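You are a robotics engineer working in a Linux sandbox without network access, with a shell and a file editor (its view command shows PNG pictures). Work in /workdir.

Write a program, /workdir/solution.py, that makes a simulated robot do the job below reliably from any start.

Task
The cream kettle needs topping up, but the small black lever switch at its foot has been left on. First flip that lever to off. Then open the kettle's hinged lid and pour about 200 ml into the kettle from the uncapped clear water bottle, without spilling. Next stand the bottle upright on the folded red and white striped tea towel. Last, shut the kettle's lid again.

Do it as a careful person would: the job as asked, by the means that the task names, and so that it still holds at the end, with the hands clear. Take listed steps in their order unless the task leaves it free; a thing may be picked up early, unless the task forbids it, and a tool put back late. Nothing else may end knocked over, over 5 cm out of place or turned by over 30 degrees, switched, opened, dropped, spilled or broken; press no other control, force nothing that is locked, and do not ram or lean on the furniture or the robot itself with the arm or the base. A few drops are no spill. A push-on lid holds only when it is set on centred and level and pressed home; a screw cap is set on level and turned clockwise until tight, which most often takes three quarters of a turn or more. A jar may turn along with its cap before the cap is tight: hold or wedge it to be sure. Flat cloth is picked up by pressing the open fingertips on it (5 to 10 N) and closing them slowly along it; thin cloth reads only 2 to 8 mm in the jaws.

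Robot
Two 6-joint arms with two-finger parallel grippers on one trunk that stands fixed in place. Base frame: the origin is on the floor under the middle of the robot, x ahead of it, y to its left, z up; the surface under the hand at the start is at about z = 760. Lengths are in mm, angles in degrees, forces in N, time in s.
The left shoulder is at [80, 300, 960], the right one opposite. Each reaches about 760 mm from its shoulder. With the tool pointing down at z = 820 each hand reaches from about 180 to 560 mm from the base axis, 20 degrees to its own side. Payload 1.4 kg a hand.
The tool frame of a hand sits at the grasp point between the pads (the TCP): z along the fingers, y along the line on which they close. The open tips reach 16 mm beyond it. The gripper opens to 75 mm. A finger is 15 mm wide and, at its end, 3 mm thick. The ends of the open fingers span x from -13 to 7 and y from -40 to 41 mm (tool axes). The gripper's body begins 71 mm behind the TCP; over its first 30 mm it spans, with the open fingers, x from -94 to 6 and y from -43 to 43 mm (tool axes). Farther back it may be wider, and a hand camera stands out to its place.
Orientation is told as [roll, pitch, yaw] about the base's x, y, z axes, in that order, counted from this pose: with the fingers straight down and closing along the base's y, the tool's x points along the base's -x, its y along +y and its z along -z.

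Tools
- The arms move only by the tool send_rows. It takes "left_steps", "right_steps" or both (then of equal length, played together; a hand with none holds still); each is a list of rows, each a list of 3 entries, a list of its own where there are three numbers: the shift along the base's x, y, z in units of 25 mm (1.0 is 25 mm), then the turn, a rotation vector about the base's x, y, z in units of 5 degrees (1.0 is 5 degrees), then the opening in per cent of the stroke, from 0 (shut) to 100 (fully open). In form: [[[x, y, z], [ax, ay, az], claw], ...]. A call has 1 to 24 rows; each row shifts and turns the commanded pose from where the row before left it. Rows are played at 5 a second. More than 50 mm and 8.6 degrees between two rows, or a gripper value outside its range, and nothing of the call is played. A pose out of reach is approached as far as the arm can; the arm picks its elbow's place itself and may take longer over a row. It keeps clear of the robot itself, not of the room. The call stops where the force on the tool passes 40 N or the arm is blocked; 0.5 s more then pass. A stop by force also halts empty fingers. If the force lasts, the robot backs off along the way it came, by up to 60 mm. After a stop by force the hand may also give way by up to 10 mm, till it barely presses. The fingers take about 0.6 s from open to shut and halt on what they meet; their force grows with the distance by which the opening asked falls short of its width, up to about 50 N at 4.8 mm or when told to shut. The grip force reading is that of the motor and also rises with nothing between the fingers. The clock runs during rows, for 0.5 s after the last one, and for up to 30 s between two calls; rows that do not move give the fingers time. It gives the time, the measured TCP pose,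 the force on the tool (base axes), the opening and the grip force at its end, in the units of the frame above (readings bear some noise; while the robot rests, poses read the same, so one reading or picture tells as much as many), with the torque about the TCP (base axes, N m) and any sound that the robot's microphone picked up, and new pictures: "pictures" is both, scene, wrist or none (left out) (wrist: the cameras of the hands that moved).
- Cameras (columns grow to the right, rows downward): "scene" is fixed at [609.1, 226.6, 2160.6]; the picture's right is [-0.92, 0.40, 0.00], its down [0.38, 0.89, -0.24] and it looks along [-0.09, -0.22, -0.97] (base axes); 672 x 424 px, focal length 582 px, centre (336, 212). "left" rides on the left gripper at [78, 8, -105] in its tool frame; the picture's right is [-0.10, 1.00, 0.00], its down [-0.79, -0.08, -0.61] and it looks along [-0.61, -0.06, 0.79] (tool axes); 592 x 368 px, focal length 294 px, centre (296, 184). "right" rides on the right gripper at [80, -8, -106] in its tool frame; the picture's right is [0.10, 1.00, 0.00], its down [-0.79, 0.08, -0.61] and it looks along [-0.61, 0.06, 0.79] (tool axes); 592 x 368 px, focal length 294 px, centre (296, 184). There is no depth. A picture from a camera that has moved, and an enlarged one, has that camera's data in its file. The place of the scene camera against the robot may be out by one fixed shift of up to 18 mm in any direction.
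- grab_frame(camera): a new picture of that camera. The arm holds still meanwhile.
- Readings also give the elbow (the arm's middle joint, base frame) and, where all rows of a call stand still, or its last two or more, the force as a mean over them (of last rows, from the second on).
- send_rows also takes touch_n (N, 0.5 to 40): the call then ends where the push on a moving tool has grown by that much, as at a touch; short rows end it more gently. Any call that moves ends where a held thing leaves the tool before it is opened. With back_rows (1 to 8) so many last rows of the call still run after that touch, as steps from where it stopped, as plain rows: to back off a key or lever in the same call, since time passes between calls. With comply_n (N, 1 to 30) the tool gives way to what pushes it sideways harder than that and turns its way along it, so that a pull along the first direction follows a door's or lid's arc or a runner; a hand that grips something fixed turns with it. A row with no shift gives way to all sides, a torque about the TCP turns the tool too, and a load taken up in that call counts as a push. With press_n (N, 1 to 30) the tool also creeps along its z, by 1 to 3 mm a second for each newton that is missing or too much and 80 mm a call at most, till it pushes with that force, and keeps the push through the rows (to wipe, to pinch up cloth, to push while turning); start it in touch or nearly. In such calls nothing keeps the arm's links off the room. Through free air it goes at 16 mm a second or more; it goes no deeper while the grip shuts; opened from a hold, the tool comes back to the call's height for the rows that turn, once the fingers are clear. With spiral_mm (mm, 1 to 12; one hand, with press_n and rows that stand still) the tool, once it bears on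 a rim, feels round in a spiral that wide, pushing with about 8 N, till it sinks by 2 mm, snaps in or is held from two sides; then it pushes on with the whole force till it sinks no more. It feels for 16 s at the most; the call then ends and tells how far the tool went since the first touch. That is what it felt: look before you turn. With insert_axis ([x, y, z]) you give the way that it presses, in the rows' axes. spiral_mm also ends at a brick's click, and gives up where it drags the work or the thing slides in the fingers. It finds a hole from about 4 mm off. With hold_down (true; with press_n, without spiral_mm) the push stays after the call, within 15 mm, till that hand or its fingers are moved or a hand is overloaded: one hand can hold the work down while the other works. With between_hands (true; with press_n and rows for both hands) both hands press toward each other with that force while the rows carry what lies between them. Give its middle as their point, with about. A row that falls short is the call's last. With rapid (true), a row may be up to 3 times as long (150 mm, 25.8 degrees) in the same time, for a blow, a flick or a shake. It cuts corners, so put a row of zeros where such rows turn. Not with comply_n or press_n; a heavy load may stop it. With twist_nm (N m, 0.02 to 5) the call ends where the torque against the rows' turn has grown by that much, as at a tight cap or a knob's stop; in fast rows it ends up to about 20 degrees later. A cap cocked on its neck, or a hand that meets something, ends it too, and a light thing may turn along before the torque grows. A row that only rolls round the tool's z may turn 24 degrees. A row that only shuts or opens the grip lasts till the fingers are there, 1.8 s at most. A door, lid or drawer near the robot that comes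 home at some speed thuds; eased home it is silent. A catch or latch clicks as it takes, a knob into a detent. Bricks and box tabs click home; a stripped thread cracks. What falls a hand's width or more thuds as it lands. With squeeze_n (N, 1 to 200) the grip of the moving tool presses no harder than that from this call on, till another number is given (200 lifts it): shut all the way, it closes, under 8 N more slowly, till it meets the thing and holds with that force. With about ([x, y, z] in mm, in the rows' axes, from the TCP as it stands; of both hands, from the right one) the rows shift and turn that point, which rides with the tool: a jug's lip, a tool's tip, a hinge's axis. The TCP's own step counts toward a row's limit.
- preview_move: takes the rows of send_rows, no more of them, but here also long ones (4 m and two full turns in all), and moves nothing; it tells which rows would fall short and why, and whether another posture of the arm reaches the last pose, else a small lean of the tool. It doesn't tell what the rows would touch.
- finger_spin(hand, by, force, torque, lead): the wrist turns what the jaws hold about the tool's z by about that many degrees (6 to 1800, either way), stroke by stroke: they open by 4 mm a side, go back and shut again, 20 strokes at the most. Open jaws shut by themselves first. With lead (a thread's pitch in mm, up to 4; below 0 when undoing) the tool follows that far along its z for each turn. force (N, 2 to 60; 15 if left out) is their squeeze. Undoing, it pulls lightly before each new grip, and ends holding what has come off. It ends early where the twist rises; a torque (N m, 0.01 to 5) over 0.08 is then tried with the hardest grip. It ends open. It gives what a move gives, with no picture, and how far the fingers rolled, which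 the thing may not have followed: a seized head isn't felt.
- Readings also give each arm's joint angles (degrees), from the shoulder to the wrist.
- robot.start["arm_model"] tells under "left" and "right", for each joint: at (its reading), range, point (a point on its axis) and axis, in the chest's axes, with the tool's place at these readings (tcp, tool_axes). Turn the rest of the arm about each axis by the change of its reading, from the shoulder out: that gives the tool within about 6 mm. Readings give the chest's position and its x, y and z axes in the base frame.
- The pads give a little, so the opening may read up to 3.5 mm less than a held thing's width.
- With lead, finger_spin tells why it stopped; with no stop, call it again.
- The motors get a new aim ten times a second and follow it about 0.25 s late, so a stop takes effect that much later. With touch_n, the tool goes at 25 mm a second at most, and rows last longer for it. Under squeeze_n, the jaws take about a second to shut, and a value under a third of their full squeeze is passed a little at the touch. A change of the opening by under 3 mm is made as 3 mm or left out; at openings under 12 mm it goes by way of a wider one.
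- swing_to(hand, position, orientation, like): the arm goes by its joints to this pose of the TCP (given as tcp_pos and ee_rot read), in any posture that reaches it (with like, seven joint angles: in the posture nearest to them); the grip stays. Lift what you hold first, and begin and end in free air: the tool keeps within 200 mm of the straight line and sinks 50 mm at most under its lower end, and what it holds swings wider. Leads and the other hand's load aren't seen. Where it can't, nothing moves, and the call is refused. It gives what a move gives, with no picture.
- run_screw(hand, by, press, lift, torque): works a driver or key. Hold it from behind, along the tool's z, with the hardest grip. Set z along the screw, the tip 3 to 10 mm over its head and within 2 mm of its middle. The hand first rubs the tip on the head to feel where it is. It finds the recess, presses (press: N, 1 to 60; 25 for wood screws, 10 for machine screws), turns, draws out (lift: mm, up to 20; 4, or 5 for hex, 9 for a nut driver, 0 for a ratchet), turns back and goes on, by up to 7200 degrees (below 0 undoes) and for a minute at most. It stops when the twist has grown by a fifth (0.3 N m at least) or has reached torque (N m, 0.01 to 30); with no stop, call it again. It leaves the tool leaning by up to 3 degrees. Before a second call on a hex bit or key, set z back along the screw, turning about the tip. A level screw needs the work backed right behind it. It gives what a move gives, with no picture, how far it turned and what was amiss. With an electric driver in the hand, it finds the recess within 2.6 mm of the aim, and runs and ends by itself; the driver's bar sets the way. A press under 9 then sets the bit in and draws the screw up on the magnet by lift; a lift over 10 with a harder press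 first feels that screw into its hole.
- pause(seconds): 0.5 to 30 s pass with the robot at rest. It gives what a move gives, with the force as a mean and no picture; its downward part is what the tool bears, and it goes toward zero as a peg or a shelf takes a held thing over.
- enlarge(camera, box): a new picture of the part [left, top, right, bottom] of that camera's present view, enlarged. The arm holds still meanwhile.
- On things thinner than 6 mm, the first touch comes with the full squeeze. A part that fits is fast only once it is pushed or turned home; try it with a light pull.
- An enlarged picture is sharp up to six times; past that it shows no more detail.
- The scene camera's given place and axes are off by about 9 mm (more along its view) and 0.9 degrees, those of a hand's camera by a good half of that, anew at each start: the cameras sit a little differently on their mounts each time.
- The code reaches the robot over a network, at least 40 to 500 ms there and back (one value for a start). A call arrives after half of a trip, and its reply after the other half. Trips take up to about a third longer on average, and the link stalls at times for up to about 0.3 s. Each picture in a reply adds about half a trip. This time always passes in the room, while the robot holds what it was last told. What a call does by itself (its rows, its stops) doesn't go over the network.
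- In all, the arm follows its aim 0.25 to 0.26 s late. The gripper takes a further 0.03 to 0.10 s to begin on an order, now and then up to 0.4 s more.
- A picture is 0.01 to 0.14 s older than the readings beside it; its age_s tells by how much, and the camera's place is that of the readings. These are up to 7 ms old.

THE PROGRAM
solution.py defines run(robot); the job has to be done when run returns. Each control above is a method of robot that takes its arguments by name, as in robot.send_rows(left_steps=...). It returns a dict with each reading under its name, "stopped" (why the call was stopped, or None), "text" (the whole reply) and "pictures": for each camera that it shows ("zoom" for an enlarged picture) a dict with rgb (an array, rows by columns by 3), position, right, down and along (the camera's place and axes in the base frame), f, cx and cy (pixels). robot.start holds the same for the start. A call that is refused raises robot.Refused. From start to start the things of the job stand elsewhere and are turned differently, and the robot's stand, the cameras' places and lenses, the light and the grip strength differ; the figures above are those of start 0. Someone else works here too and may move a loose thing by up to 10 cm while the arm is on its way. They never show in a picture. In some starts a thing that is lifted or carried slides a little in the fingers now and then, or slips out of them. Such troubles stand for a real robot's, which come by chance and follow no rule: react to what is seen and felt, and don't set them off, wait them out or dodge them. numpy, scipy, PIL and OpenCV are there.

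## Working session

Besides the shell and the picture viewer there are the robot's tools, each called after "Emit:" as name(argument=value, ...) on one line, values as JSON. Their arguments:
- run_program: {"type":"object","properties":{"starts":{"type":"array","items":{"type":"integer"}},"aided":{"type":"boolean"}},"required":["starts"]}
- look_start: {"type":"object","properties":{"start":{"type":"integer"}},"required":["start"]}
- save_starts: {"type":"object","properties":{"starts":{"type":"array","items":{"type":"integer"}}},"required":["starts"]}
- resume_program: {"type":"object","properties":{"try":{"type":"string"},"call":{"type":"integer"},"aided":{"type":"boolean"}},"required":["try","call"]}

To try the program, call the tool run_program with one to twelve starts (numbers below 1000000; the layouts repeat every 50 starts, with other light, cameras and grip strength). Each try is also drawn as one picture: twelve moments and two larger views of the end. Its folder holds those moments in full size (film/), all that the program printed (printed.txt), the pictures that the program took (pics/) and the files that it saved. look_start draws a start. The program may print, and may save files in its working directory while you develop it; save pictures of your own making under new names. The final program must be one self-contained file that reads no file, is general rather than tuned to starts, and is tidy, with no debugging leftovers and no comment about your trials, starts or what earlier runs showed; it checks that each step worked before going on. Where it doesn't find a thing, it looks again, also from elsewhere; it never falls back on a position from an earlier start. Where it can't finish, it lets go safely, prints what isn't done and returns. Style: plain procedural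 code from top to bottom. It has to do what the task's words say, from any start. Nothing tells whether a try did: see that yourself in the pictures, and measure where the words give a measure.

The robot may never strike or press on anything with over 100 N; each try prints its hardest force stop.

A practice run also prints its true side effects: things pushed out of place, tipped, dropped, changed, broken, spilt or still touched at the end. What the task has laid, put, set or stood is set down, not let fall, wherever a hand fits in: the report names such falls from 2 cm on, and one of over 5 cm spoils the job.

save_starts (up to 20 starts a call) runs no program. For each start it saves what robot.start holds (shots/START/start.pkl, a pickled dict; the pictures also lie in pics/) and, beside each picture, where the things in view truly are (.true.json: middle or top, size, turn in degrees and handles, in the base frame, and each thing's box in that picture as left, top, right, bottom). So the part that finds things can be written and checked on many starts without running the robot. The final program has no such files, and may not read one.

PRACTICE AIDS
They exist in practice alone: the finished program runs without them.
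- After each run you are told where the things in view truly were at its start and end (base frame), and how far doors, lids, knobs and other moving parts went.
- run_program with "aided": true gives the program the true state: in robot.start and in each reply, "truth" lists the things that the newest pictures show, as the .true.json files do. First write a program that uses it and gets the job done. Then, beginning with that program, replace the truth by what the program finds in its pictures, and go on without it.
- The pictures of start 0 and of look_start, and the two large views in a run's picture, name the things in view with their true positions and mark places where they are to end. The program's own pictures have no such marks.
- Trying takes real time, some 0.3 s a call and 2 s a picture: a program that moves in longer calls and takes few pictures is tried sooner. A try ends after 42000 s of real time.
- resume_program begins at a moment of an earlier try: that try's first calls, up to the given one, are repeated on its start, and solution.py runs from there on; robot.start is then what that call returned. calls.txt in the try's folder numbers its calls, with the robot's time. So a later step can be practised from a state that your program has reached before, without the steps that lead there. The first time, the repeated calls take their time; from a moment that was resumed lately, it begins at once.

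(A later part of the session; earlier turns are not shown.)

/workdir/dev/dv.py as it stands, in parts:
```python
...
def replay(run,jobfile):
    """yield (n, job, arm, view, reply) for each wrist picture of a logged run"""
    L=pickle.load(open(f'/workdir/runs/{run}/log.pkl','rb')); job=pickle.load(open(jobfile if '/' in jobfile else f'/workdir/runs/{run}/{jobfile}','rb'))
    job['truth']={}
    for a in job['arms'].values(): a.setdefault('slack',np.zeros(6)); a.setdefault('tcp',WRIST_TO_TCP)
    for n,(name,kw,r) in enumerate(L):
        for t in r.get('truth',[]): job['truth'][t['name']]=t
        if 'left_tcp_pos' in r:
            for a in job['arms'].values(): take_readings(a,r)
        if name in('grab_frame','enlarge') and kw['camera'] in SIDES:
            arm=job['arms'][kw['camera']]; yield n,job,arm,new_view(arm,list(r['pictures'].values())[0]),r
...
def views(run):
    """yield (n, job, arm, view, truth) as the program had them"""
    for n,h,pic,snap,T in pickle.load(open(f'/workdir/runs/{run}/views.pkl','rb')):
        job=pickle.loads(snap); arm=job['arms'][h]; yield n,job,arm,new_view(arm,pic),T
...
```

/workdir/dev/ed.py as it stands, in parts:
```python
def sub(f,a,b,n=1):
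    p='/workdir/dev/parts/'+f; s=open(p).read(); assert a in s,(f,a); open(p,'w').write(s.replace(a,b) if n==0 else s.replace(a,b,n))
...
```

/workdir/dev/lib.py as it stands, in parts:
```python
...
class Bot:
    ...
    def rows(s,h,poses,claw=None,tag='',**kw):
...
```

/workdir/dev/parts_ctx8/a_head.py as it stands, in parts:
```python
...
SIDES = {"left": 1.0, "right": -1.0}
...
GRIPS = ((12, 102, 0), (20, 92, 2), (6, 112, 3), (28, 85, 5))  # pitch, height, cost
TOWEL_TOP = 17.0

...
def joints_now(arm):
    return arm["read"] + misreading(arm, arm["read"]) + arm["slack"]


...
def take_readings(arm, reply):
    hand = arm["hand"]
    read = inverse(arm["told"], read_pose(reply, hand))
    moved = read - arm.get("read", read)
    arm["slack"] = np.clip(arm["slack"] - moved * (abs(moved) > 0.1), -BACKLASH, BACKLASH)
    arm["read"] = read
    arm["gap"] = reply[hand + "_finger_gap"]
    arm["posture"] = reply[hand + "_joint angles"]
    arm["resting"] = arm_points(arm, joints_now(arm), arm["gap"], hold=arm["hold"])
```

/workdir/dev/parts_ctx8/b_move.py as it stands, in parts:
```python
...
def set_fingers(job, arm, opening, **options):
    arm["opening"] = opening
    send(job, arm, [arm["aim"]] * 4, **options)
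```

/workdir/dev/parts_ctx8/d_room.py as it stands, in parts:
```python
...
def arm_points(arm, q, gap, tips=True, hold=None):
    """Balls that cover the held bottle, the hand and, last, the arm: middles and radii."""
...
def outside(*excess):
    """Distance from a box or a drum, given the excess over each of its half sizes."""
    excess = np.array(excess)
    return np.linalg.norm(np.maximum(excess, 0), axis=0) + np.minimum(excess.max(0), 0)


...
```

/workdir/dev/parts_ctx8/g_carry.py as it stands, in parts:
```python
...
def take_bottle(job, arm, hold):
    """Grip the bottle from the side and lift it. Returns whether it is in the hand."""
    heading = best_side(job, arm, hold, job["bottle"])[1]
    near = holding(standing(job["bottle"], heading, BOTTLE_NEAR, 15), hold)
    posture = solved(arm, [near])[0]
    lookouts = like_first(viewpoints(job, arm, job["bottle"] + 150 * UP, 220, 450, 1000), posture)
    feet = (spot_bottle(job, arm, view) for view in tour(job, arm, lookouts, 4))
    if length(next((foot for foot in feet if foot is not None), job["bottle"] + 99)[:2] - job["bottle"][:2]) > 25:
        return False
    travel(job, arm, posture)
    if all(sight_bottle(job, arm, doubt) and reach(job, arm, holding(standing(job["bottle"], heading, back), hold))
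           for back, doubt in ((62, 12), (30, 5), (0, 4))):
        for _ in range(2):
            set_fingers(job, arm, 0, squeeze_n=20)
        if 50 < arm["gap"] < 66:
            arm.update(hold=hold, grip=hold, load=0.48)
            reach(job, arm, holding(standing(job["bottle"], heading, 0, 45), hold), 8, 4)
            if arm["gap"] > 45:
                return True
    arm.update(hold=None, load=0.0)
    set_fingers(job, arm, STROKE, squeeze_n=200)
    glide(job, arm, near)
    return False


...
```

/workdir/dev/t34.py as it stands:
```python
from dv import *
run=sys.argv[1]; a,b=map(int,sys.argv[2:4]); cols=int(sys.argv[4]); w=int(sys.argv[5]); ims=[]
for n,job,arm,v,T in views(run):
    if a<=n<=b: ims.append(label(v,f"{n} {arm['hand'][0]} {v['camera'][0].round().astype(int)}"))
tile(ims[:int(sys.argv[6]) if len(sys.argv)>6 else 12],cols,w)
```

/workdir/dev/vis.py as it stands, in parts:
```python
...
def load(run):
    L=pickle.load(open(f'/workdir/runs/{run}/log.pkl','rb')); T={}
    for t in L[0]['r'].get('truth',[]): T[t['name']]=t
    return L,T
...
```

```bash
cd /workdir/runs; cut -c1-170 030_start32/out.txt | sed -n '/switch_off/,$p' | grep -v "lid_held\|find " ; grep -v "^truly" 030_start32/printed.txt | head -20 | cut -c1-400
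```

```text
 90-116   296 switch_off =====
120-120   305 plan_lid ('right', -95, array([5, 0, 6]), 14.0)
120-122   310 sight_kettle right [30. 35. 91. -6. -2.  2.] Kerr [ 0.9  0.7 -1.6] 1.8 tilt 0
128-129   324 set_fingers (22.0, 50.9)
122-129   324 grip_lid (True, 22.0)
148-148   372 plan_lid ('left', -160, array([ 1,  0, -4]), 24.0)
148-150   377 sight_kettle left [-12.  24.  89.  20. -18. -71.] Kerr [ 1.1 -0.9  0.1] 1.2 tilt 0
155-156   392 set_fingers (22.9, 50.7)
150-156   392 grip_lid (True, 22.9)
156-158   399 swing_lid (True, 24.0, np.float64(23.9))
158-158   399 plan_lid ('right', -90, array([0., 0., 0.]), 82.0)
158-161   407 sight_kettle right [ 27.  46. 104. -48.   6. -77.] Kerr [ 1.   1.8 -1.4] -0.4 tilt 0
171-172   426 set_fingers (11.6, 51.0)
161-172   426 grip_lid (True, 11.6)
177-181   454 swing_lid (True, 83.0, np.float64(82.0))
188-189   471 lid_angle ('right', 80.0, 81.9, 'Kerr [-0.4  0.1  0.5] 0.5 tilt 0')
116-190   476 open_lid =====
194-194   485 plan_bottle ('left', array([86.5,  0. , 27.5]), array([407.5, -90. ,  75. ]))
194-196   491 sight_kettle left [-28.  41.  59.  44.  15. -15.] Kerr [ 1.9  0.4 -1.2] 1.3 tilt 0
199-208   517 weigh 22
214-215   532 sight_bottle True Berr [ 1.  -5.1  3.6] tilt 0.0/0
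220-221   539 sight_bottle True Berr [-1.3 -3.7  2. ] tilt 0.0/0
222-223   542 sight_bottle True Berr [-0.8 -5.8  3.3] tilt 0.0/0
224-225   547 set_fingers (54.2, 17.6)
225-226   548 set_fingers (53.1, 17.4)
   ! 228 send_rows None ['heard: crack']
229-230   559 check_hold [83.  -2.  39.7] [-53.7   0.3 -19.9] Berr [ 17.1 -16.8   7.6] tilt 1.5/3 gap 51.0
227-233   567 bring_to_kettle [407.5 -90.   75. ] Kerr [ 1.9  0.4 -1.2] 1.3 tilt 0
235-244   592 weigh 470
244-245   592 check_hold [83.6 -2.2 38.8] [-53.9   0.4 -19.5] Berr [ 16.5 -16.1   6.3] tilt 1.6/3 gap 51.0
190-245   592 fill_kettle =====
249-250   606 check_hold [83.7 -1.4 38.8] [-54.    0.1 -19.3] Berr [ 16.  -17.8   7.7] tilt 0.4/2 gap 51.0
248-259   626 set_down [ 448.3 -117.8  785.3] foot [ 443.3 -111.3  777. ]
259-260   626 sight_bottle True Berr [ 13.4 -16.6   6.5] tilt 0.0/0
245-267   650 stand_bottle =====
269-270   653 lid_angle ('right', 80.0, 81.9, 'Kerr [-0.4 -0.6  0.5] 0.5 tilt 0')
275-275   666 plan_lid ('right', -90, array([0., 0., 0.]), 14.0)
275-277   671 sight_kettle right [ 17.  52.  58.  18.  34. -26.] Kerr [ 0.5  2.5 -0.7] 0.5 tilt 0
282-283   684 set_fingers (11.3, 51.0)
277-283   684 grip_lid (True, 11.3)
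   MOVED 287 water bottle [433.0, -98.0, 883.0] [422.0, -99.0, 885.0] 6
283-287   703 swing_lid (True, 14.0, np.float64(14.7))
   MOVED 290 water bottle [421.0, -99.0, 885.0] [407.0, -109.0, 885.0] 15
   MOVED 292 water bottle [407.0, -109.0, 885.0] [433.0, -99.0, 883.0] 0
295-296   722 lid_angle ('right', 0.0, 2.9, 'Kerr [-1.  -0.7  0.5] 0.6 tilt 0')
301-301   734 plan_lid ('right', -100, array([6, 0, 6]), 1)
301-303   740 sight_kettle right [ 17.  53.  58.  18.  34. -26.] Kerr [ 0.3  1.9 -0.7] 0.7 tilt 0
311-312   756 set_fingers (21.8, 51.2)
303-312   756 grip_lid (True, 21.8)
312-313   758 swing_lid (True, 1, np.float64(2.2))
   ! 320 send_rows None ['heard: click']
326-327   790 lid_angle ('right', 0.0, -0.0, 'Kerr [-0.8 -0.7  1. ] 0.3 tilt 0')
267-328   795 shut_lid =====
calls 328 real 952 cpu 38
Done; about 0 ml were poured.
```

```bash
cd /workdir/runs; cut -c1-170 030_start3/out.txt | sed -n '/open_lid/,$p' | grep -v "lid_held" ; echo;  cut -c1-170 030_start17/out.txt | sed -n '/switch_off/,$p'
```

```text
159-200   389 open_lid =====
200-206   407 find bottle [156.6 554.8 760. ] true [161.0, 554.0, 866.0]
206-206   407 plan_bottle ('left', array([75.1,  0. , 39.5]), array([283.,  75.,  75.]))
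206-208   413 sight_kettle left [ 60. -13. 126.  47. -50. -24.] Kerr [ 0.3  3.4 -0.1] -0.1 tilt 0
210-219   437 weigh 33
224-225   447 sight_bottle True Berr [-3.9  5.7  5.8] tilt 0.0/0
227-228   450 sight_bottle True Berr [-5.1  8.4  6.3] tilt 0.0/0
229-230   452 sight_bottle True Berr [-5.3  7.1  5.8] tilt 0.0/0
231-232   457 set_fingers (56.2, 16.4)
232-233   458 set_fingers (56.2, 16.6)
237-238   475 check_hold [72.4 -1.1 40.5] [-50.6  -0.4 -26.8] Berr [ 4.1 -4.6  3. ] tilt 0.5/2 gap 56.1
234-243   487 bring_to_kettle [283.  75.  75.] Kerr [ 0.3  3.4 -0.1] -0.1 tilt 0
244-253   507 weigh 486
253-254   507 check_hold [74.1 -1.2 42.8] [-50.6  -0.2 -27. ] Berr [ 5.  -3.2  3.8] tilt 0.3/1 gap 55.9
200-254   507 fill_kettle =====
254-259   523 find towel [231.5 195.2 777. ] true [234.0, 209.0, 768.0]
262-263   536 check_hold [77.7 -1.8 44. ] [-50.7   0.1 -26.7] Berr [-2.7  7.5  6.2] tilt 1.0/3 gap 55.9
259-270   550 set_down [156.  566.2 766.5] foot [155.7 561.1 765.3]
calls 275 real 679 cpu 36

 77-103   257 switch_off =====
103-107   266 find bottle [282.5 153.3 760. ] true [284.0, 148.0, 866.0]
107-107   266 plan_lid ('left', -95, array([6, 0, 6]), 14.0)
107-109   271 sight_kettle left [-43.  45.  95.  -5.  67.  32.] Kerr [4.3 2.6 0.1] 1.4 tilt 0
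114-115   285 set_fingers (21.8, 49.8)
109-115   285 grip_lid (True, 21.8)
115-115   285 lid_held_at (array([-0.5,  0.9]), 21.8)
116-116   287 lid_held_at (array([ 1. , -0.3]), 21.8)
117-117   289 lid_held_at (array([4.5, 3.7]), 21.8)
118-118   291 lid_held_at (array([7.6, 3.5]), 21.8)
126-130   318 find bottle [284.8 152.1 760. ] true [284.0, 148.0, 866.0]
calls 134 real 344 cpu 21
```

```bash
cd /workdir/dev; export OMP_NUM_THREADS=1; cat > t80.py <<'EOF'
from dv import *
for run in sys.argv[1:]:
    L=pickle.load(open(f'/workdir/runs/{run}/log.pkl','rb')); rows=[]; last=None
    for n,(name,kw,r) in enumerate(L):
        if name!='send_rows': continue
        hand=[h for h in SIDES if h+'_steps' in kw][0]; g=r[hand+'_finger_gap']
        if kw[hand+'_steps'][-1][2]==0 and 40<g<70:
            s=f"{g}/{r[hand+'_finger_force']:.0f}"
            if s!=last or 'crack' in r['text']: rows.append(f"{n}:"+s+('CRACK' if 'crack' in r['text'] else ''))
            last=s
    if rows: print(run[1:].replace('_start','-'),hand[0],' '.join(rows[:9]),'...',rows[-1])
EOF
python3 t80.py $(cd ../runs; ls -d 02[4579]_start* 030*) 2>&1 | cut -c1-200; python3 t34.py 030_start32 215 262 4 480
```

```text
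24-12 l 246:55.5/17 249:55.5/16 255:55.5/17 257:55.5/16 260:55.5/17 263:55.5/16 265:55.5/17 268:55.5/18 269:55.5/17 ... 292:55.5/16
24-20 r 233:56.4/17 234:56.4/16 237:56.4/17 238:56.4/16 244:56.4/17 246:56.4/16 248:56.4/17 252:56.4/16 254:56.4/17 ... 330:56.4/16
24-26 r 240:57.4/16 241:57.1/16 242:56.8/16 243:56.8/17 248:56.8/16 249:56.8/17 250:56.8/16 252:56.8/17 253:56.8/16 ... 290:56.1/16
24-43 r 263:55.8/16 264:54.7/16 312:54.6/16 324:54.6/17 325:54.6/16 327:54.6/15 328:54.6/16 335:54.6/17 338:54.6/16 ... 338:54.6/16
25-20 r 188:56.2/17 189:56.2/16 191:56.2/17 199:56.2/16 200:56.2/17 201:56.2/16 204:56.2/17 205:56.2/16 206:56.2/17 ... 235:56.2/16
25-21 r 187:56.5/16 191:56.5/17 192:56.5/16 204:56.5/17 205:56.5/16 210:56.7/17 211:56.9/18 213:56.7/17 214:56.5/16 ... 235:56.5/16
25-37 r 211:55.6/17 214:54.6/17 221:54.6/16 222:54.6/17 227:54.6/16 228:54.6/17 231:54.6/16 233:54.6/17 235:54.6/16 ... 262:54.6/17
25-4 r 201:56.7/16 205:56.7/17 210:56.7/16 223:56.7/17 224:56.9/17 229:56.9/18 230:56.7/17 231:56.0/16 232:55.4/17 ... 258:55.1/16
25-43 r 215:55.4/17 216:54.4/16 219:54.4/17 224:54.4/16 232:54.4/15 233:54.4/16 243:53.6/17 244:53.6/16 245:53.6/17 ... 307:52.7/17
25-47 r 201:55.6/17 209:55.6/16 214:55.6/17 216:55.6/16 218:55.6/17 225:55.6/16 226:55.4/16 232:55.4/17 233:55.4/16 ... 246:55.6/16
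27-16 r 189:57.0/16 192:57.0/17 193:57.0/16 203:57.0/17 204:57.0/16 210:57.0/17 217:57.0/16 218:57.0/17 219:57.0/16 ... 236:57.0/16
27-2 r 184:57.8/16 226:56.9/16 227:56.9/17 229:56.9/16 235:56.9/17 236:56.9/16 244:56.9/17 245:56.9/16 247:56.9/17 ... 273:56.2/19
27-22 r 184:56.7/15 185:56.7/16 187:56.7/17 188:56.7/16 208:57.0/17 210:56.7/17 211:56.7/16 212:56.2/18 214:56.2/19 ... 232:56.2/18
27-35 r 223:56.9/20 224:56.9/19 225:56.9/18 227:56.9/19 232:56.9/18 235:56.9/19 236:56.9/18 237:56.9/19 238:56.9/18 ... 274:56.9/18
27-41 r 199:57.2/15 200:56.8/16 215:56.8/17 217:56.8/16 220:56.8/17 225:56.8/16 226:56.5/16 230:56.5/17 231:56.5/16 ... 248:56.5/16
27-6 r 197:57.7/16 198:57.5/16 219:57.5/17 220:57.7/17 221:57.5/16 223:57.2/16 231:57.2/17 232:57.2/16 246:57.2/17 ... 246:57.2/17
27-7 r 189:56.3/17 191:56.3/16 192:56.3/17 197:56.3/16 198:56.3/17 199:56.3/16 200:56.3/17 201:56.3/16 202:56.3/17 ... 238:56.2/16
29-17 r 262:56.9/16 281:56.9/17 283:56.9/16 285:56.9/17 286:56.9/16 289:56.9/17 290:56.9/16 296:56.6/19 297:56.2/17 ... 328:56.2/17
29-2 r 184:57.8/17 188:56.9/19 196:56.9/18 202:56.9/19 206:56.9/18 208:56.9/19 211:56.9/18 213:56.7/19 214:56.9/18 ... 219:56.7/18
29-46 l 200:55.9/16 201:55.9/17 203:55.9/16 204:55.9/17 205:55.9/16 212:55.9/17 215:55.9/16 219:55.9/17 222:55.9/18 ... 250:55.6/16
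30-3 r 232:56.2/16 233:56.2/17 234:56.1/16 235:56.2/16 236:56.1/16 245:56.1/17 246:55.9/16 260:55.9/17 261:55.9/16 ... 266:55.9/16
30-32 r 225:54.2/18 226:53.1/17 227:53.1/16 228:51.6/17CRACK 229:51.0/17 236:51.0/18 237:51.0/17 238:51.0/18 239:51.0/17 ... 244:51.0/17
30-44 r 228:56.6/16 229:56.4/16 230:56.4/17 231:56.4/16 232:56.4/17 240:56.4/16 ... 240:56.4/16
30-45 l 240:56.0/17 241:55.9/16 257:55.9/17 258:55.9/16 265:55.9/17 ... 265:55.9/17
```

View /workdir/dev/s.png

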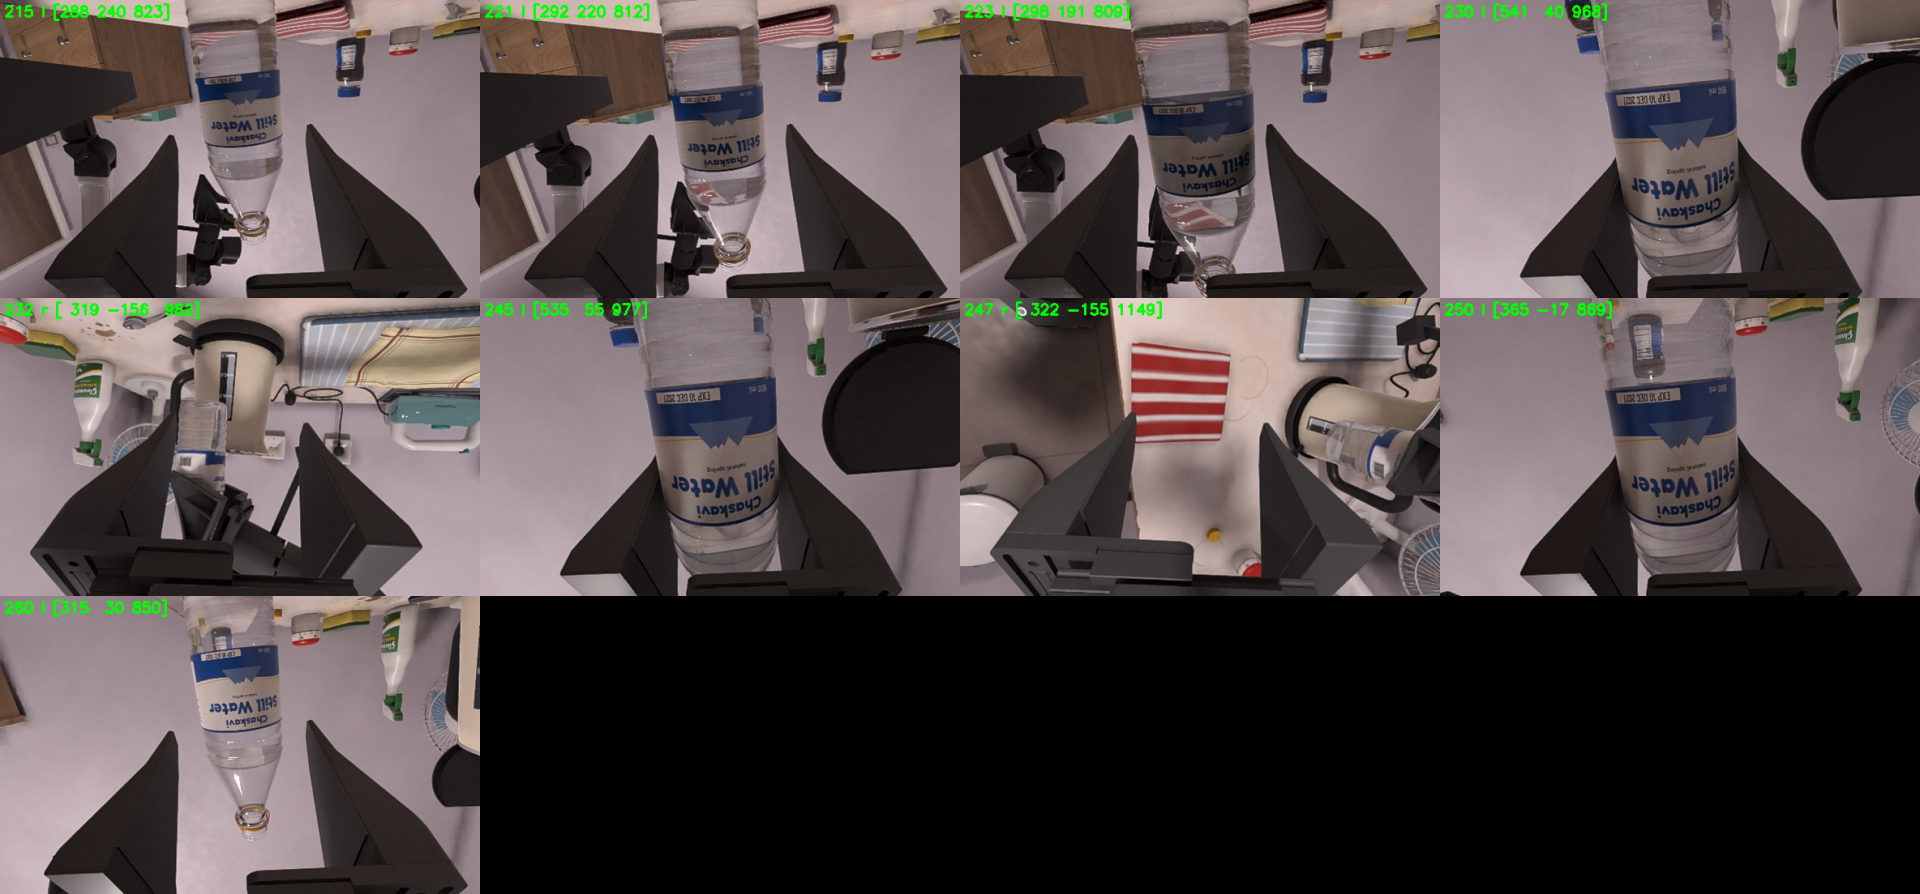

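```bash
cd /workdir/runs; for r in 025_start43 025_start37 025_start4 027_start2; do echo $r; grep "check_hold\|plan_bottle\|tip .*real [0-9][0-9][0-9]" $r/out.txt | cut -c1-150; done; cd ../dev; python3 - <<'EOF'
import pickle
for run in ('025_start43','025_start37'):
    L=pickle.load(open(f'/workdir/runs/{run}/log.pkl','rb')); last=None; s=''
    for n,(name,kw,r) in enumerate(L):
        for h in('left','right'):
            if name=='send_rows' and h+'_steps' in kw and kw[h+'_steps'][-1][2]==0 and 40<r[h+'_finger_gap']<70 and r[h+'_finger_gap']!=last: last=r[h+'_finger_gap']; s+=f' {n}:{last}'
    print(run,s)
EOF
```

```text
025_start43
199-199   487 plan_bottle ('right', array([86.5,  0. , 27.5]), array([304.,  60.,  60.]))
219-220   530 check_hold [84.   2.3 29.5] [-53.1  -0.  -21.5] Berr [-1.1  3.2  4.9] tilt 2.9/2 gap 54.4
234-235   563 check_hold [83.6  3.  29.8] [-52.9  -0.  -22. ] Berr [-2.1  4.2  6. ] tilt 0.4/1 gap 54.4
240-241   582 tip 73.3->88.3 is 88.2 lip [ 22.2  14.8 259.8] None real 455
241-242   585 tip 88.2->45.0 is 45.4 lip [ 19.9  12.3 319.5] None real 252
253-254   613 check_hold [84.1  2.6 33.8] [-52.    0.1 -24.1] Berr [-1.9  3.7  6.6] tilt 2.3/2 gap 53.6
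259-260   633 tip 79.8->88.3 is 88.0 lip [ 23.8  13.6 267.4] None real 199
260-261   636 tip 88.0->45.0 is 45.4 lip [ 21.   12.7 319. ] None real 125
272-273   663 check_hold [83.5  2.5 34.5] [-51.7   0.2 -24.7] Berr [-2.1  4.2  6.1] tilt 0.9/3 gap 53.6
278-279   683 tip 81.7->88.3 is 88.3 lip [ 24.1  13.6 269.7] None real 154
279-280   686 tip 88.3->45.0 is 45.3 lip [ 20.4  12.8 319.8] None real 125
292-293   716 check_hold [90.   2.9 31.6] [-52.3   0.1 -23.3] Berr [-1.6  4.1  6.3] tilt 1.6/4 gap 52.7
302-303   745 check_hold [91.2  2.8 29.6] [-52.7   0.1 -22.4] Berr [-5.4  3.   2. ] tilt 1.2/3 gap 52.7
025_start37
183-183   423 plan_bottle ('right', array([86.5,  0. , 27.5]), array([302.8,  60. ,  60. ]))
215-216   486 check_hold [87.2  0.2 30.1] [-53.3  -0.1 -21. ] Berr [ 2.6 -0.7  0.2] tilt 2.5/4 gap 54.6
233-234   520 check_hold [85.5  2.5 32.2] [-52.6  -0.1 -22.7] Berr [1.3 1.9 0.6] tilt 2.7/2 gap 54.6
238-239   537 tip 78.8->93.3 is 93.4 lip [ 24.2  14.6 266. ] None real 652
239-240   540 tip 93.4->45.0 is 45.7 lip [ 21.5   9.7 316.9] None real 186
251-252   566 check_hold [90.3  2.9 34.7] [-52.6  -0.2 -22.8] Berr [2.5 2.3 1.2] tilt 0.4/1 gap 54.6
259-260   591 check_hold [90.6  2.8 34.3] [-52.6  -0.2 -22.7] Berr [-1.   3.6  1.2] tilt 0.1/1 gap 54.6
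025_start4
186-186   456 plan_bottle ('right', array([86.5,  0. , 27.5]), array([302.6,  90. ,  75. ]))
205-206   496 check_hold [84.9 -1.2 30.6] [-52.9   0.1 -21.9] Berr [3.8 1.2 1.6] tilt 3.3/2 gap 56.7
221-222   530 check_hold [84.3 -1.2 31.3] [-52.8   0.  -22.4] Berr [2.6 1.6 1.2] tilt 0.4/2 gap 56.7
229-230   551 tip 75.4->89.7 is 89.8 lip [ 25.9  15.8 285.2] None real 521
230-231   554 tip 89.8->45.0 is 44.9 lip [ 23.8  10.3 318.6] None real 242
243-244   582 check_hold [84.3 -1.2 31.3] [-52.8   0.  -22.4] Berr [9.8 4.6 6.8] tilt 1.2/4 gap 55.4
253-254   608 check_hold [84.3 -1.2 31.3] [-52.8   0.  -22.4] Berr [ 4.9 16.1 10.6] tilt 1.2/6 gap 55.1
027_start2
155-155   409 plan_bottle ('right', array([86.5,  0. , 27.5]), array([302.5,  60. ,  60. ]))
194-194   495 plan_bottle ('right', array([86.5,  0. , 27.5]), array([301.6,  60. ,  60. ]))
230-231   569 check_hold [82.3  1.1 32.3] [-52.7   0.4 -22.5] Berr [7.9 0.2 3.9] tilt 3.7/2 gap 56.9
245-246   602 check_hold [80.6  0.3 34.7] [-52.1   0.8 -23.9] Berr [8.1 1.4 5.5] tilt 1.4/2 gap 56.9
249-250   619 tip 75.0->89.4 is 89.6 lip [ 24.  13. 265.] None real 676
250-251   622 tip 89.6->45.0 is 45.2 lip [ 23.2  10.6 302.5] None real 259
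263-264   652 check_hold [81.1  1.  39.1] [-51.3   0.4 -25.6] Berr [8.2 1.1 4.5] tilt 1.6/0 gap 56.7
271-272   678 check_hold [79.8 -0.3 40.6] [-50.8   1.  -26.4] Berr [3.4 8.4 3.3] tilt 0.6/3 gap 56.7
025_start43  215:55.4 216:54.4 243:53.6 246:53.7 247:53.6 248:53.7 249:53.6 252:53.7 253:53.6 256:53.7 262:53.6 264:53.7 265:53.6 274:53.7 280:53.6 287:52.7 306:52.9 307:52.7
025_start37  211:55.6 214:54.6 261:54.2 262:54.6
```

```bash
cd /workdir; cat > solution.py <<'EOF'
def run(robot):
    hand = "left" if robot.start["left_tcp_pos"][2] < robot.start["right_tcp_pos"][2] else "right"
    def go(op, dz=0, **k):
        r = robot.send_rows(**{hand + "_steps": [[[0, 0, dz], [0, 0, 0], op / 0.75]] * 4}, **k)
        print(op, dz, k, r[hand + "_finger_gap"], r[hand + "_finger_force"], "CRACK" if "crack" in r["text"] else "", end=" | ")
        return "crack" in r["text"]
    for f in (6, 9, 12, 14):
        go(0, squeeze_n=f)
    go(75, squeeze_n=200)
    go(55, squeeze_n=20); go(55); go(55, 0.6); go(55, -0.55)
    go(75, squeeze_n=200)
    for f in (15, 17, 19, 21, 23, 26, 30, 35, 40):
        if go(0, squeeze_n=f) or go(0, 0.1):
            break
    go(75, squeeze_n=200)
EOF
grep -n "set_fingers" runs/030_start44/out.txt | tail -5
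```

```text
34:175-176   463 set_fingers (11.7, 55.9)
48:227-228   588 set_fingers (56.6, 16.4)
49:228-229   590 set_fingers (56.4, 16.2)
65:289-290   740 set_fingers (10.1, 55.3)
78:322-323   826 set_fingers (22.8, 54.8)
```

Emit:
resume_program(try="030_start32", call=224, aided=true)

```text
start 32: the program ran to its end; ended at 597 s after 29 calls; force stops 0; side effects: water broken; water is still touched; picture: runs/031_start32/film.png
truly, at the start (base frame, mm): kettle switch middle [685.0, -43.0, 789.0], turned to 14.0 degrees (shut 0.0, open 14.0); kettle lid middle [717.0, 62.0, 975.0], turned to -0.0 degrees (shut 0.0, open 82.0); water bottle middle [329.0, 54.0, 866.0], turned -172.0 degrees; kettle middle [736.0, 41.0, 874.0], turned -45.0 degrees; folded tea towel middle [448.0, -115.0, 768.0], turned 129.0 degrees; creased handkerchief middle [510.0, 364.0, 777.0], its own corners [[312.0, 361.0, 778.0], [496.0, 179.0, 780.0], [688.0, 363.0, 777.0], [503.0, 545.0, 781.0]], 100% lying open; table ironing board middle [506.0, 364.0, 768.0], turned -45.0 degrees; mobile phone middle [177.0, 495.0, 765.0], turned 121.0 degrees; lid middle [707.0, -283.0, 766.0], turned -45.0 degrees; iron heat dial middle [583.0, 640.0, 853.0], turned to 0.0 degrees (shut 0.0, open 270.0); iron middle [573.0, 650.0, 850.0], turned -45.0 degrees; lid middle [778.0, -424.0, 913.0], turned -45.0 degrees; coffee jar middle [778.0, -424.0, 841.0], turned -45.0 degrees; teaspoon middle [714.0, -92.0, 767.0], turned -33.0 degrees; grey charging lead middle [350.0, 695.0, 782.0]; silicone iron rest middle [573.0, 651.0, 767.0], turned -45.0 degrees
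truly, at the end (base frame, mm): kettle switch middle [693.0, -48.0, 798.0], turned to 0.0 degrees (shut 0.0, open 14.0); kettle lid middle [755.0, 27.0, 1032.0], turned to 81.9 degrees (shut 0.0, open 82.0); water bottle middle [329.0, 82.0, 867.0], turned -177.0 degrees; kettle middle [738.0, 40.0, 874.0], turned -41.0 degrees; folded tea towel middle [448.0, -115.0, 768.0], turned 129.0 degrees; creased handkerchief middle [510.0, 364.0, 777.0], its own corners [[312.0, 361.0, 778.0], [496.0, 179.0, 780.0], [688.0, 363.0, 777.0], [503.0, 545.0, 781.0]], 100% lying open; table ironing board middle [506.0, 364.0, 768.0], turned -45.0 degrees; kettle base middle [714.0, 64.0, 771.0], turned -45.0 degrees
truly, parts that move: kettle switch turns from 0 (shut) to 14 (open) degrees: 14 at the start, -0 to 14 on the way, 0 at the end; kettle lid turns from 0 (shut) to 82 (open) degrees: -0 at the start, -0 to 82 on the way, 81.9 at the end; iron heat dial turns from 0 (shut) to 270 (open) degrees: 0 at the start, 0 to 0 on the way, 0 at the end; dial turns from 0 (shut) to 355 (open) degrees: 0 at the start, 0 to 0 on the way, 0 at the end; spray bottle trigger turns from 0 (shut) to 20 (open) degrees: -0 at the start, -0 to -0 on the way, -0 at the end; desk fan speed dial turns from 0 (shut) to 120 (open) degrees: 0 at the start, 0 to 0 on the way, 0 at the end
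0 0 {'squeeze_n': 6} 60.0 3.7  | 0 0 {'squeeze_n': 9} 58.0 8.4  | 0 0 {'squeeze_n': 12} 58.0 8.8  | 0 0 {'squeeze_n': 14} 57.1 11.9  | 75 0 {'squeeze_n': 200} 75.1 0.1  | 55 0 {'squeeze_n': 20} 55.4 4.0 CRACK | 55 0 {} 55.4 3.4  | 55 0.6 {} 55.4 4.1  | 55 -0.55 {} 55.4 4.4  | 75 0 {'squeeze_n': 200} 75.1 0.0  | 0 0 {'squeeze_n': 15} 53.6 10.5  | 0 0.1 {} 51.9 9.0  | 0 0 {'squeeze_n': 17} 50.8 13.7  | 0 0.1 {} 50.8 13.2  | 0 0 {'squeeze_n': 19} 50.5 15.4  | 0 0.1 {} 50.5 15.3  | 0 0 {'squeeze_n': 21} 49.9 17.6  | 0 0.1 {} 49.9 17.8  | 0 0 {'squeeze_n': 23} 47.6 19.8  | 0 0.1 {} 47.6 19.8  | 0 0 {'squeeze_n': 26} 45.2 21.8  | 0 0.1 {} 44.7 22.1  | 0 0 {'squeeze_n': 30} 41.5 25.7  | 0 0.1 {} 39.7 26.9  | 0 0 {'squeeze_n': 35} 39.7 26.4  | 0 0.1 {} 39.1 27.9  | 0 0 {'squeeze_n': 40} 35.1 32.0  | 0 0.1 {} 35.1 30.6  | 75 0 {'squeeze_n': 200} 75.1 0.1  |
```

```bash
cd /workdir; cat > solution.py <<'EOF'
def run(robot):
    hand = "left" if robot.start["left_tcp_pos"][2] < robot.start["right_tcp_pos"][2] else "right"
    def go(op, dz=0, **k):
        r = robot.send_rows(**{hand + "_steps": [[[0, 0, dz], [0, 0, 0], op / 0.75]] * 4}, **k)
        print(dz, *k.values(), r[hand + "_finger_gap"], r[hand + "_finger_force"], "CRACK" if "crack" in r["text"] else "", end=" | ")
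        return "crack" in r["text"]
    for f in (11, 14):
        go(0, squeeze_n=f)
    go(0, 0.9); go(0, 0)
    for f in (17, 20, 22, 24, 26, 28, 31, 35, 40):
        if go(0, squeeze_n=f) or go(0, 0.2) or go(0, -0.2):
            break
    go(0, -0.9)
    go(75, squeeze_n=200)
EOF
```

```text
(no output)
```

Emit:
resume_program(try="030_start32", call=224, aided=true)

```text
start 32: the program ran to its end; ended at 566 s after 13 calls; force stops 0; side effects: water broken; water is still touched; picture: runs/032_start32/film.png
truly, at the start (base frame, mm): kettle switch middle [685.0, -43.0, 789.0], turned to 14.0 degrees (shut 0.0, open 14.0); kettle lid middle [717.0, 62.0, 975.0], turned to -0.0 degrees (shut 0.0, open 82.0); water bottle middle [329.0, 54.0, 866.0], turned -172.0 degrees; kettle middle [736.0, 41.0, 874.0], turned -45.0 degrees; folded tea towel middle [448.0, -115.0, 768.0], turned 129.0 degrees; creased handkerchief middle [510.0, 364.0, 777.0], its own corners [[312.0, 361.0, 778.0], [496.0, 179.0, 780.0], [688.0, 363.0, 777.0], [503.0, 545.0, 781.0]], 100% lying open; table ironing board middle [506.0, 364.0, 768.0], turned -45.0 degrees; mobile phone middle [177.0, 495.0, 765.0], turned 121.0 degrees; lid middle [707.0, -283.0, 766.0], turned -45.0 degrees; iron heat dial middle [583.0, 640.0, 853.0], turned to 0.0 degrees (shut 0.0, open 270.0); iron middle [573.0, 650.0, 850.0], turned -45.0 degrees; lid middle [778.0, -424.0, 913.0], turned -45.0 degrees; coffee jar middle [778.0, -424.0, 841.0], turned -45.0 degrees; teaspoon middle [714.0, -92.0, 767.0], turned -33.0 degrees; grey charging lead middle [350.0, 695.0, 782.0]; silicone iron rest middle [573.0, 651.0, 767.0], turned -45.0 degrees
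truly, at the end (base frame, mm): kettle switch middle [693.0, -48.0, 798.0], turned to 0.0 degrees (shut 0.0, open 14.0); kettle lid middle [755.0, 27.0, 1032.0], turned to 81.9 degrees (shut 0.0, open 82.0); water bottle middle [320.0, 60.0, 867.0], turned -174.0 degrees; kettle middle [738.0, 40.0, 874.0], turned -41.0 degrees; folded tea towel middle [448.0, -115.0, 768.0], turned 129.0 degrees; creased handkerchief middle [510.0, 364.0, 777.0], its own corners [[312.0, 361.0, 778.0], [496.0, 179.0, 780.0], [688.0, 363.0, 777.0], [503.0, 545.0, 781.0]], 100% lying open; table ironing board middle [506.0, 364.0, 768.0], turned -45.0 degrees; kettle base middle [714.0, 64.0, 771.0], turned -45.0 degrees; teaspoon middle [714.0, -92.0, 767.0], turned -33.0 degrees
truly, parts that move: kettle switch turns from 0 (shut) to 14 (open) degrees: 14 at the start, 0 to 14 on the way, 0 at the end; kettle lid turns from 0 (shut) to 82 (open) degrees: -0 at the start, -0 to 81.9 on the way, 81.9 at the end; iron heat dial turns from 0 (shut) to 270 (open) degrees: 0 at the start, 0 to 0 on the way, 0 at the end
0 11 57.7 9.3  | 0 14 57.7 9.3  | 0.9 57.7 9.3  | 0 57.7 9.9  | 0 17 56.5 13.8  | 0.2 56.5 14.2  | -0.2 56.5 13.5  | 0 20 53.9 16.1  | 0.2 53.9 16.1  | -0.2 53.9 16.0  | 0 22 51.9 17.8 CRACK | -0.9 51.0 19.7  | 0 200 74.8 0.0  |
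```

Emit:
resume_program(try="030_start44", call=227, aided=true)

```text
start 44: the program ran to its end; ended at 624 s after 22 calls; force stops 0; side effects: water broken; water is still touched; picture: runs/033_start44/film.png
truly, at the start (base frame, mm): kettle switch middle [685.0, -43.0, 789.0], turned to 14.0 degrees (shut 0.0, open 14.0); kettle lid middle [717.0, 62.0, 975.0], turned to -0.0 degrees (shut 0.0, open 82.0); water bottle middle [327.0, 53.0, 866.0], turned 3.0 degrees; kettle middle [736.0, 41.0, 874.0], turned -45.0 degrees; folded tea towel middle [479.0, -142.0, 768.0], turned -128.0 degrees; creased handkerchief middle [510.0, 364.0, 777.0], its own corners [[312.0, 361.0, 778.0], [496.0, 179.0, 780.0], [688.0, 363.0, 777.0], [503.0, 545.0, 781.0]], 100% lying open; table ironing board middle [506.0, 364.0, 768.0], turned -45.0 degrees; lid middle [707.0, -283.0, 766.0], turned -45.0 degrees; iron heat dial middle [583.0, 640.0, 853.0], turned to 0.0 degrees (shut 0.0, open 270.0); iron middle [573.0, 650.0, 850.0], turned -45.0 degrees; lid middle [778.0, -424.0, 913.0], turned -45.0 degrees; coffee jar middle [778.0, -424.0, 841.0], turned -45.0 degrees; teaspoon middle [714.0, -92.0, 767.0], turned -33.0 degrees; power bank middle [99.0, 559.0, 771.0], turned 153.0 degrees; silicone iron rest middle [573.0, 651.0, 767.0], turned -45.0 degrees; grey charging lead middle [350.0, 695.0, 782.0]
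truly, at the end (base frame, mm): kettle switch middle [692.0, -48.0, 798.0], turned to 0.0 degrees (shut 0.0, open 14.0); kettle lid middle [755.0, 26.0, 1032.0], turned to 82.0 degrees (shut 0.0, open 82.0); water bottle middle [317.0, 58.0, 867.0], turned 0.0 degrees; kettle middle [738.0, 40.0, 874.0], turned -42.0 degrees; folded tea towel middle [479.0, -142.0, 768.0], turned -128.0 degrees; creased handkerchief middle [510.0, 364.0, 777.0], its own corners [[312.0, 361.0, 778.0], [496.0, 179.0, 780.0], [688.0, 363.0, 777.0], [503.0, 545.0, 781.0]], 100% lying open; table ironing board middle [506.0, 364.0, 768.0], turned -45.0 degrees; kettle base middle [714.0, 64.0, 771.0], turned -45.0 degrees; teaspoon middle [714.0, -92.0, 767.0], turned -33.0 degrees
truly, parts that move: kettle switch turns from 0 (shut) to 14 (open) degrees: 14 at the start, 0 to 14 on the way, 0 at the end; kettle lid turns from 0 (shut) to 82 (open) degrees: -0 at the start, -0 to 82 on the way, 82 at the end; iron heat dial turns from 0 (shut) to 270 (open) degrees: 0 at the start, 0 to 0 on the way, 0 at the end; dial turns from 0 (shut) to 355 (open) degrees: 0 at the start, 0 to 0 on the way, 0 at the end; spray bottle trigger turns from 0 (shut) to 20 (open) degrees: -0 at the start, -0 to -0 on the way, -0 at the end; desk fan vanes turns from 0 (shut) to 180 (open) degrees: 0 at the start, 0 to 0 on the way, 0 at the end; desk fan speed dial turns from 0 (shut) to 120 (open) degrees: 0 at the start, 0 to 0 on the way, 0 at the end
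0 11 58.0 9.4  | 0 14 58.0 9.7  | 0.9 58.0 9.5  | 0 58.0 9.6  | 0 17 56.8 14.3  | 0.2 56.8 14.3  | -0.2 56.8 14.4  | 0 20 56.4 16.6  | 0.2 56.4 16.1  | -0.2 56.4 16.4  | 0 22 55.7 18.6  | 0.2 55.7 18.6  | -0.2 55.7 18.3  | 0 24 54.5 19.9  | 0.2 54.5 19.7  | -0.2 54.5 19.5  | 0 26 52.2 21.8  | 0.2 52.2 22.2  | -0.2 52.2 21.8  | 0 28 50.1 24.3 CRACK | -0.9 50.1 24.4  | 0 200 75.0 0.1  |
```

```bash
cd /workdir/dev; export OMP_NUM_THREADS=1; python3 - <<'EOF'
from ed import *
sub('g_carry.py','''        for _ in range(2):
            set_fingers(job, arm, 0, squeeze_n=20)
''','''        for force in BOTTLE_SQUEEZES:
            set_fingers(job, arm, 0, squeeze_n=force)
''')
sub('a_head.py','TOWEL_TOP = 17.0','BOTTLE_SQUEEZES = (11, 17)  # a soft touch, then a hold that does not dent the thin plastic\nTOWEL_TOP = 17.0')
EOF
grep "find " ../runs/030_start32/out.txt | tail -5 | cut -c1-120; cat > t81.py <<'EOF'
from dv import *
run='030_start32'; hand='right'
L=pickle.load(open(f'/workdir/runs/{run}/log.pkl','rb'))
job=[pickle.loads(x[3]) for x in pickle.load(open(f'/workdir/runs/{run}/views.pkl','rb')) if x[0]<=278][-1]; arm=job['arms'][hand]; print(job['bottle'])
for n in range(277,295):
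    name,kw,r=L[n]
    if hand+'_tcp_pos' not in r: continue
    take_readings(arm,r); q=joints_now(arm); pts,rad=arm_points(arm,q,arm['gap']); T={x['name']:x for x in r.get('truth',[])}
    out=[]
    for B in (job['bottle'],np.array([433,-99,777.])):
        u,v,w=(pts-B).T; d=np.minimum(*[outside(np.hypot(u,v)-rr,w-top) for rr,top in((32,150),(18,213))])-rad; out.append((round(d.min()),int(d.argmin()-len(d)),pts[d.argmin()].round()))
    print(n,q.round(),*out,T.get('water bottle',{}).get('centre'),T.get('water bottle',{}).get('tilt'),r['right_elbow'])
EOF
python3 t81.py
```

```text
190-194   485 find bottle [328.   55.9 760. ] true [329.0, 54.0, 866.0]
245-248   601 find towel [ 443.3 -111.3  777. ] true [448.0, -115.0, 768.0]
262-267   650 find towel [ 451.2 -120.2  777. ] true [448.0, -115.0, 768.0]
271-275   666 find bottle [ 436.2 -101.1  777. ] true [433.0, -98.0, 883.0]
297-301   734 find bottle [ 435.5 -100.5  777. ] true [433.0, -99.0, 883.0]
[ 436.2 -101.1  777. ]
278 [ 17.  52.  59.  19.  33. -26.] (89, -16, array([ 538., -165.,  903.])) (92, -16, array([ 538., -165.,  903.])) [433.0, -98.0, 883.0] 0 [278.0, -234.2, 1122.9]
279 [ 10.  36.  69. -14.  39.  -7.] (144, -16, array([ 577., -172., 1025.])) (148, -16, array([ 577., -172., 1025.])) [433.0, -98.0, 883.0] 0 [231.0, -270.0, 1173.9]
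280 [ 12.  45.  70. -26.  37.  -7.] (113, -7, array([ 510., -201., 1097.])) (116, -7, array([ 510., -201., 1097.])) [433.0, -98.0, 883.0] 0 [262.1, -256.0, 1146.9]
281 [ 14.  49.  64. -24.  36.  -8.] (103, -6, array([ 473., -195., 1101.])) (105, -6, array([ 473., -195., 1101.])) [433.0, -98.0, 883.0] 0 [272.0, -246.1, 1133.2]
282 [ 17.  57.  50. -18.  33.  -7.] (89, -6, array([ 491., -170., 1092.])) (90, -5, array([ 443., -185., 1095.])) [433.0, -98.0, 883.0] 0 [291.0, -230.1, 1104.2]
283 [ 17.  57.  50. -18.  33.  -8.] (88, -6, array([ 491., -170., 1091.])) (90, -5, array([ 443., -184., 1095.])) [433.0, -98.0, 883.0] 0 [291.0, -230.1, 1104.2]
284 [ 19.  53.  60. -23.  30. -24.] (73, -6, array([ 473., -156., 1087.])) (75, -6, array([ 473., -156., 1087.])) [433.0, -98.0, 883.0] 0 [278.0, -224.0, 1119.0]
285 [ 22.  51.  69. -30.  27. -41.] (48, -7, array([ 500., -123., 1060.])) (50, -7, array([ 500., -123., 1060.])) [433.0, -98.0, 883.0] 0 [266.8, -216.0, 1128.0]
286 [ 24.  50.  76. -37.  25. -58.] (13, -7, array([ 482., -110., 1032.])) (15, -7, array([ 482., -110., 1032.])) [433.0, -98.0, 883.0] 0 [263.0, -208.1, 1129.0]
287 [ 26.  52.  80. -42.  23. -75.] (-15, -7, array([ 472., -102., 1005.])) (-13, -7, array([ 472., -102., 1005.])) [422.0, -99.0, 885.0] 6 [265.0, -200.8, 1123.1]
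288 [ 26.  52.  80. -43.  23. -76.] (-15, -7, array([ 472., -102., 1005.])) (-13, -7, array([ 472., -102., 1005.])) [421.0, -98.0, 885.0] 6 [265.0, -200.8, 1123.1]
289 [ 26.  51.  82. -43.  23. -75.] (-16, -7, array([ 468., -104., 1006.])) (-14, -7, array([ 468., -104., 1006.])) [421.0, -99.0, 885.0] 6 [261.7, -203.0, 1127.9]
290 [ 23.  42.  98. -48.  27. -75.] (-10, -7, array([ 434., -139., 1011.])) (-8, -7, array([ 434., -139., 1011.])) [407.0, -109.0, 885.0] 15 [239.0, -222.9, 1157.1]
291 [ 23.  42.  98. -49.  27. -75.] (-10, -7, array([ 434., -139., 1010.])) (-9, -7, array([ 434., -139., 1010.])) [407.0, -109.0, 885.0] 15 [240.0, -223.1, 1157.0]
292 [ 12.  14.  97.  14.  14. -38.] (65, -56, array([ 474., -163., 1026.])) (68, -56, array([ 474., -163., 1026.])) [433.0, -99.0, 883.0] 0 [141.1, -283.1, 1217.1]
293 [  1. -16.  95.  80.  -0.   1.] (202, -61, array([ 300., -254., 1067.])) (201, -61, array([ 300., -254., 1067.])) [433.0, -99.0, 883.0] 0 [8.9, -299.9, 1214.1]
294 [  4.  16.  80.  46.  31. -34.] (80, -62, array([ 491., -168., 1031.])) (83, -62, array([ 491., -168., 1031.])) [433.0, -99.0, 883.0] 0 [152.0, -293.2, 1214.1]
```

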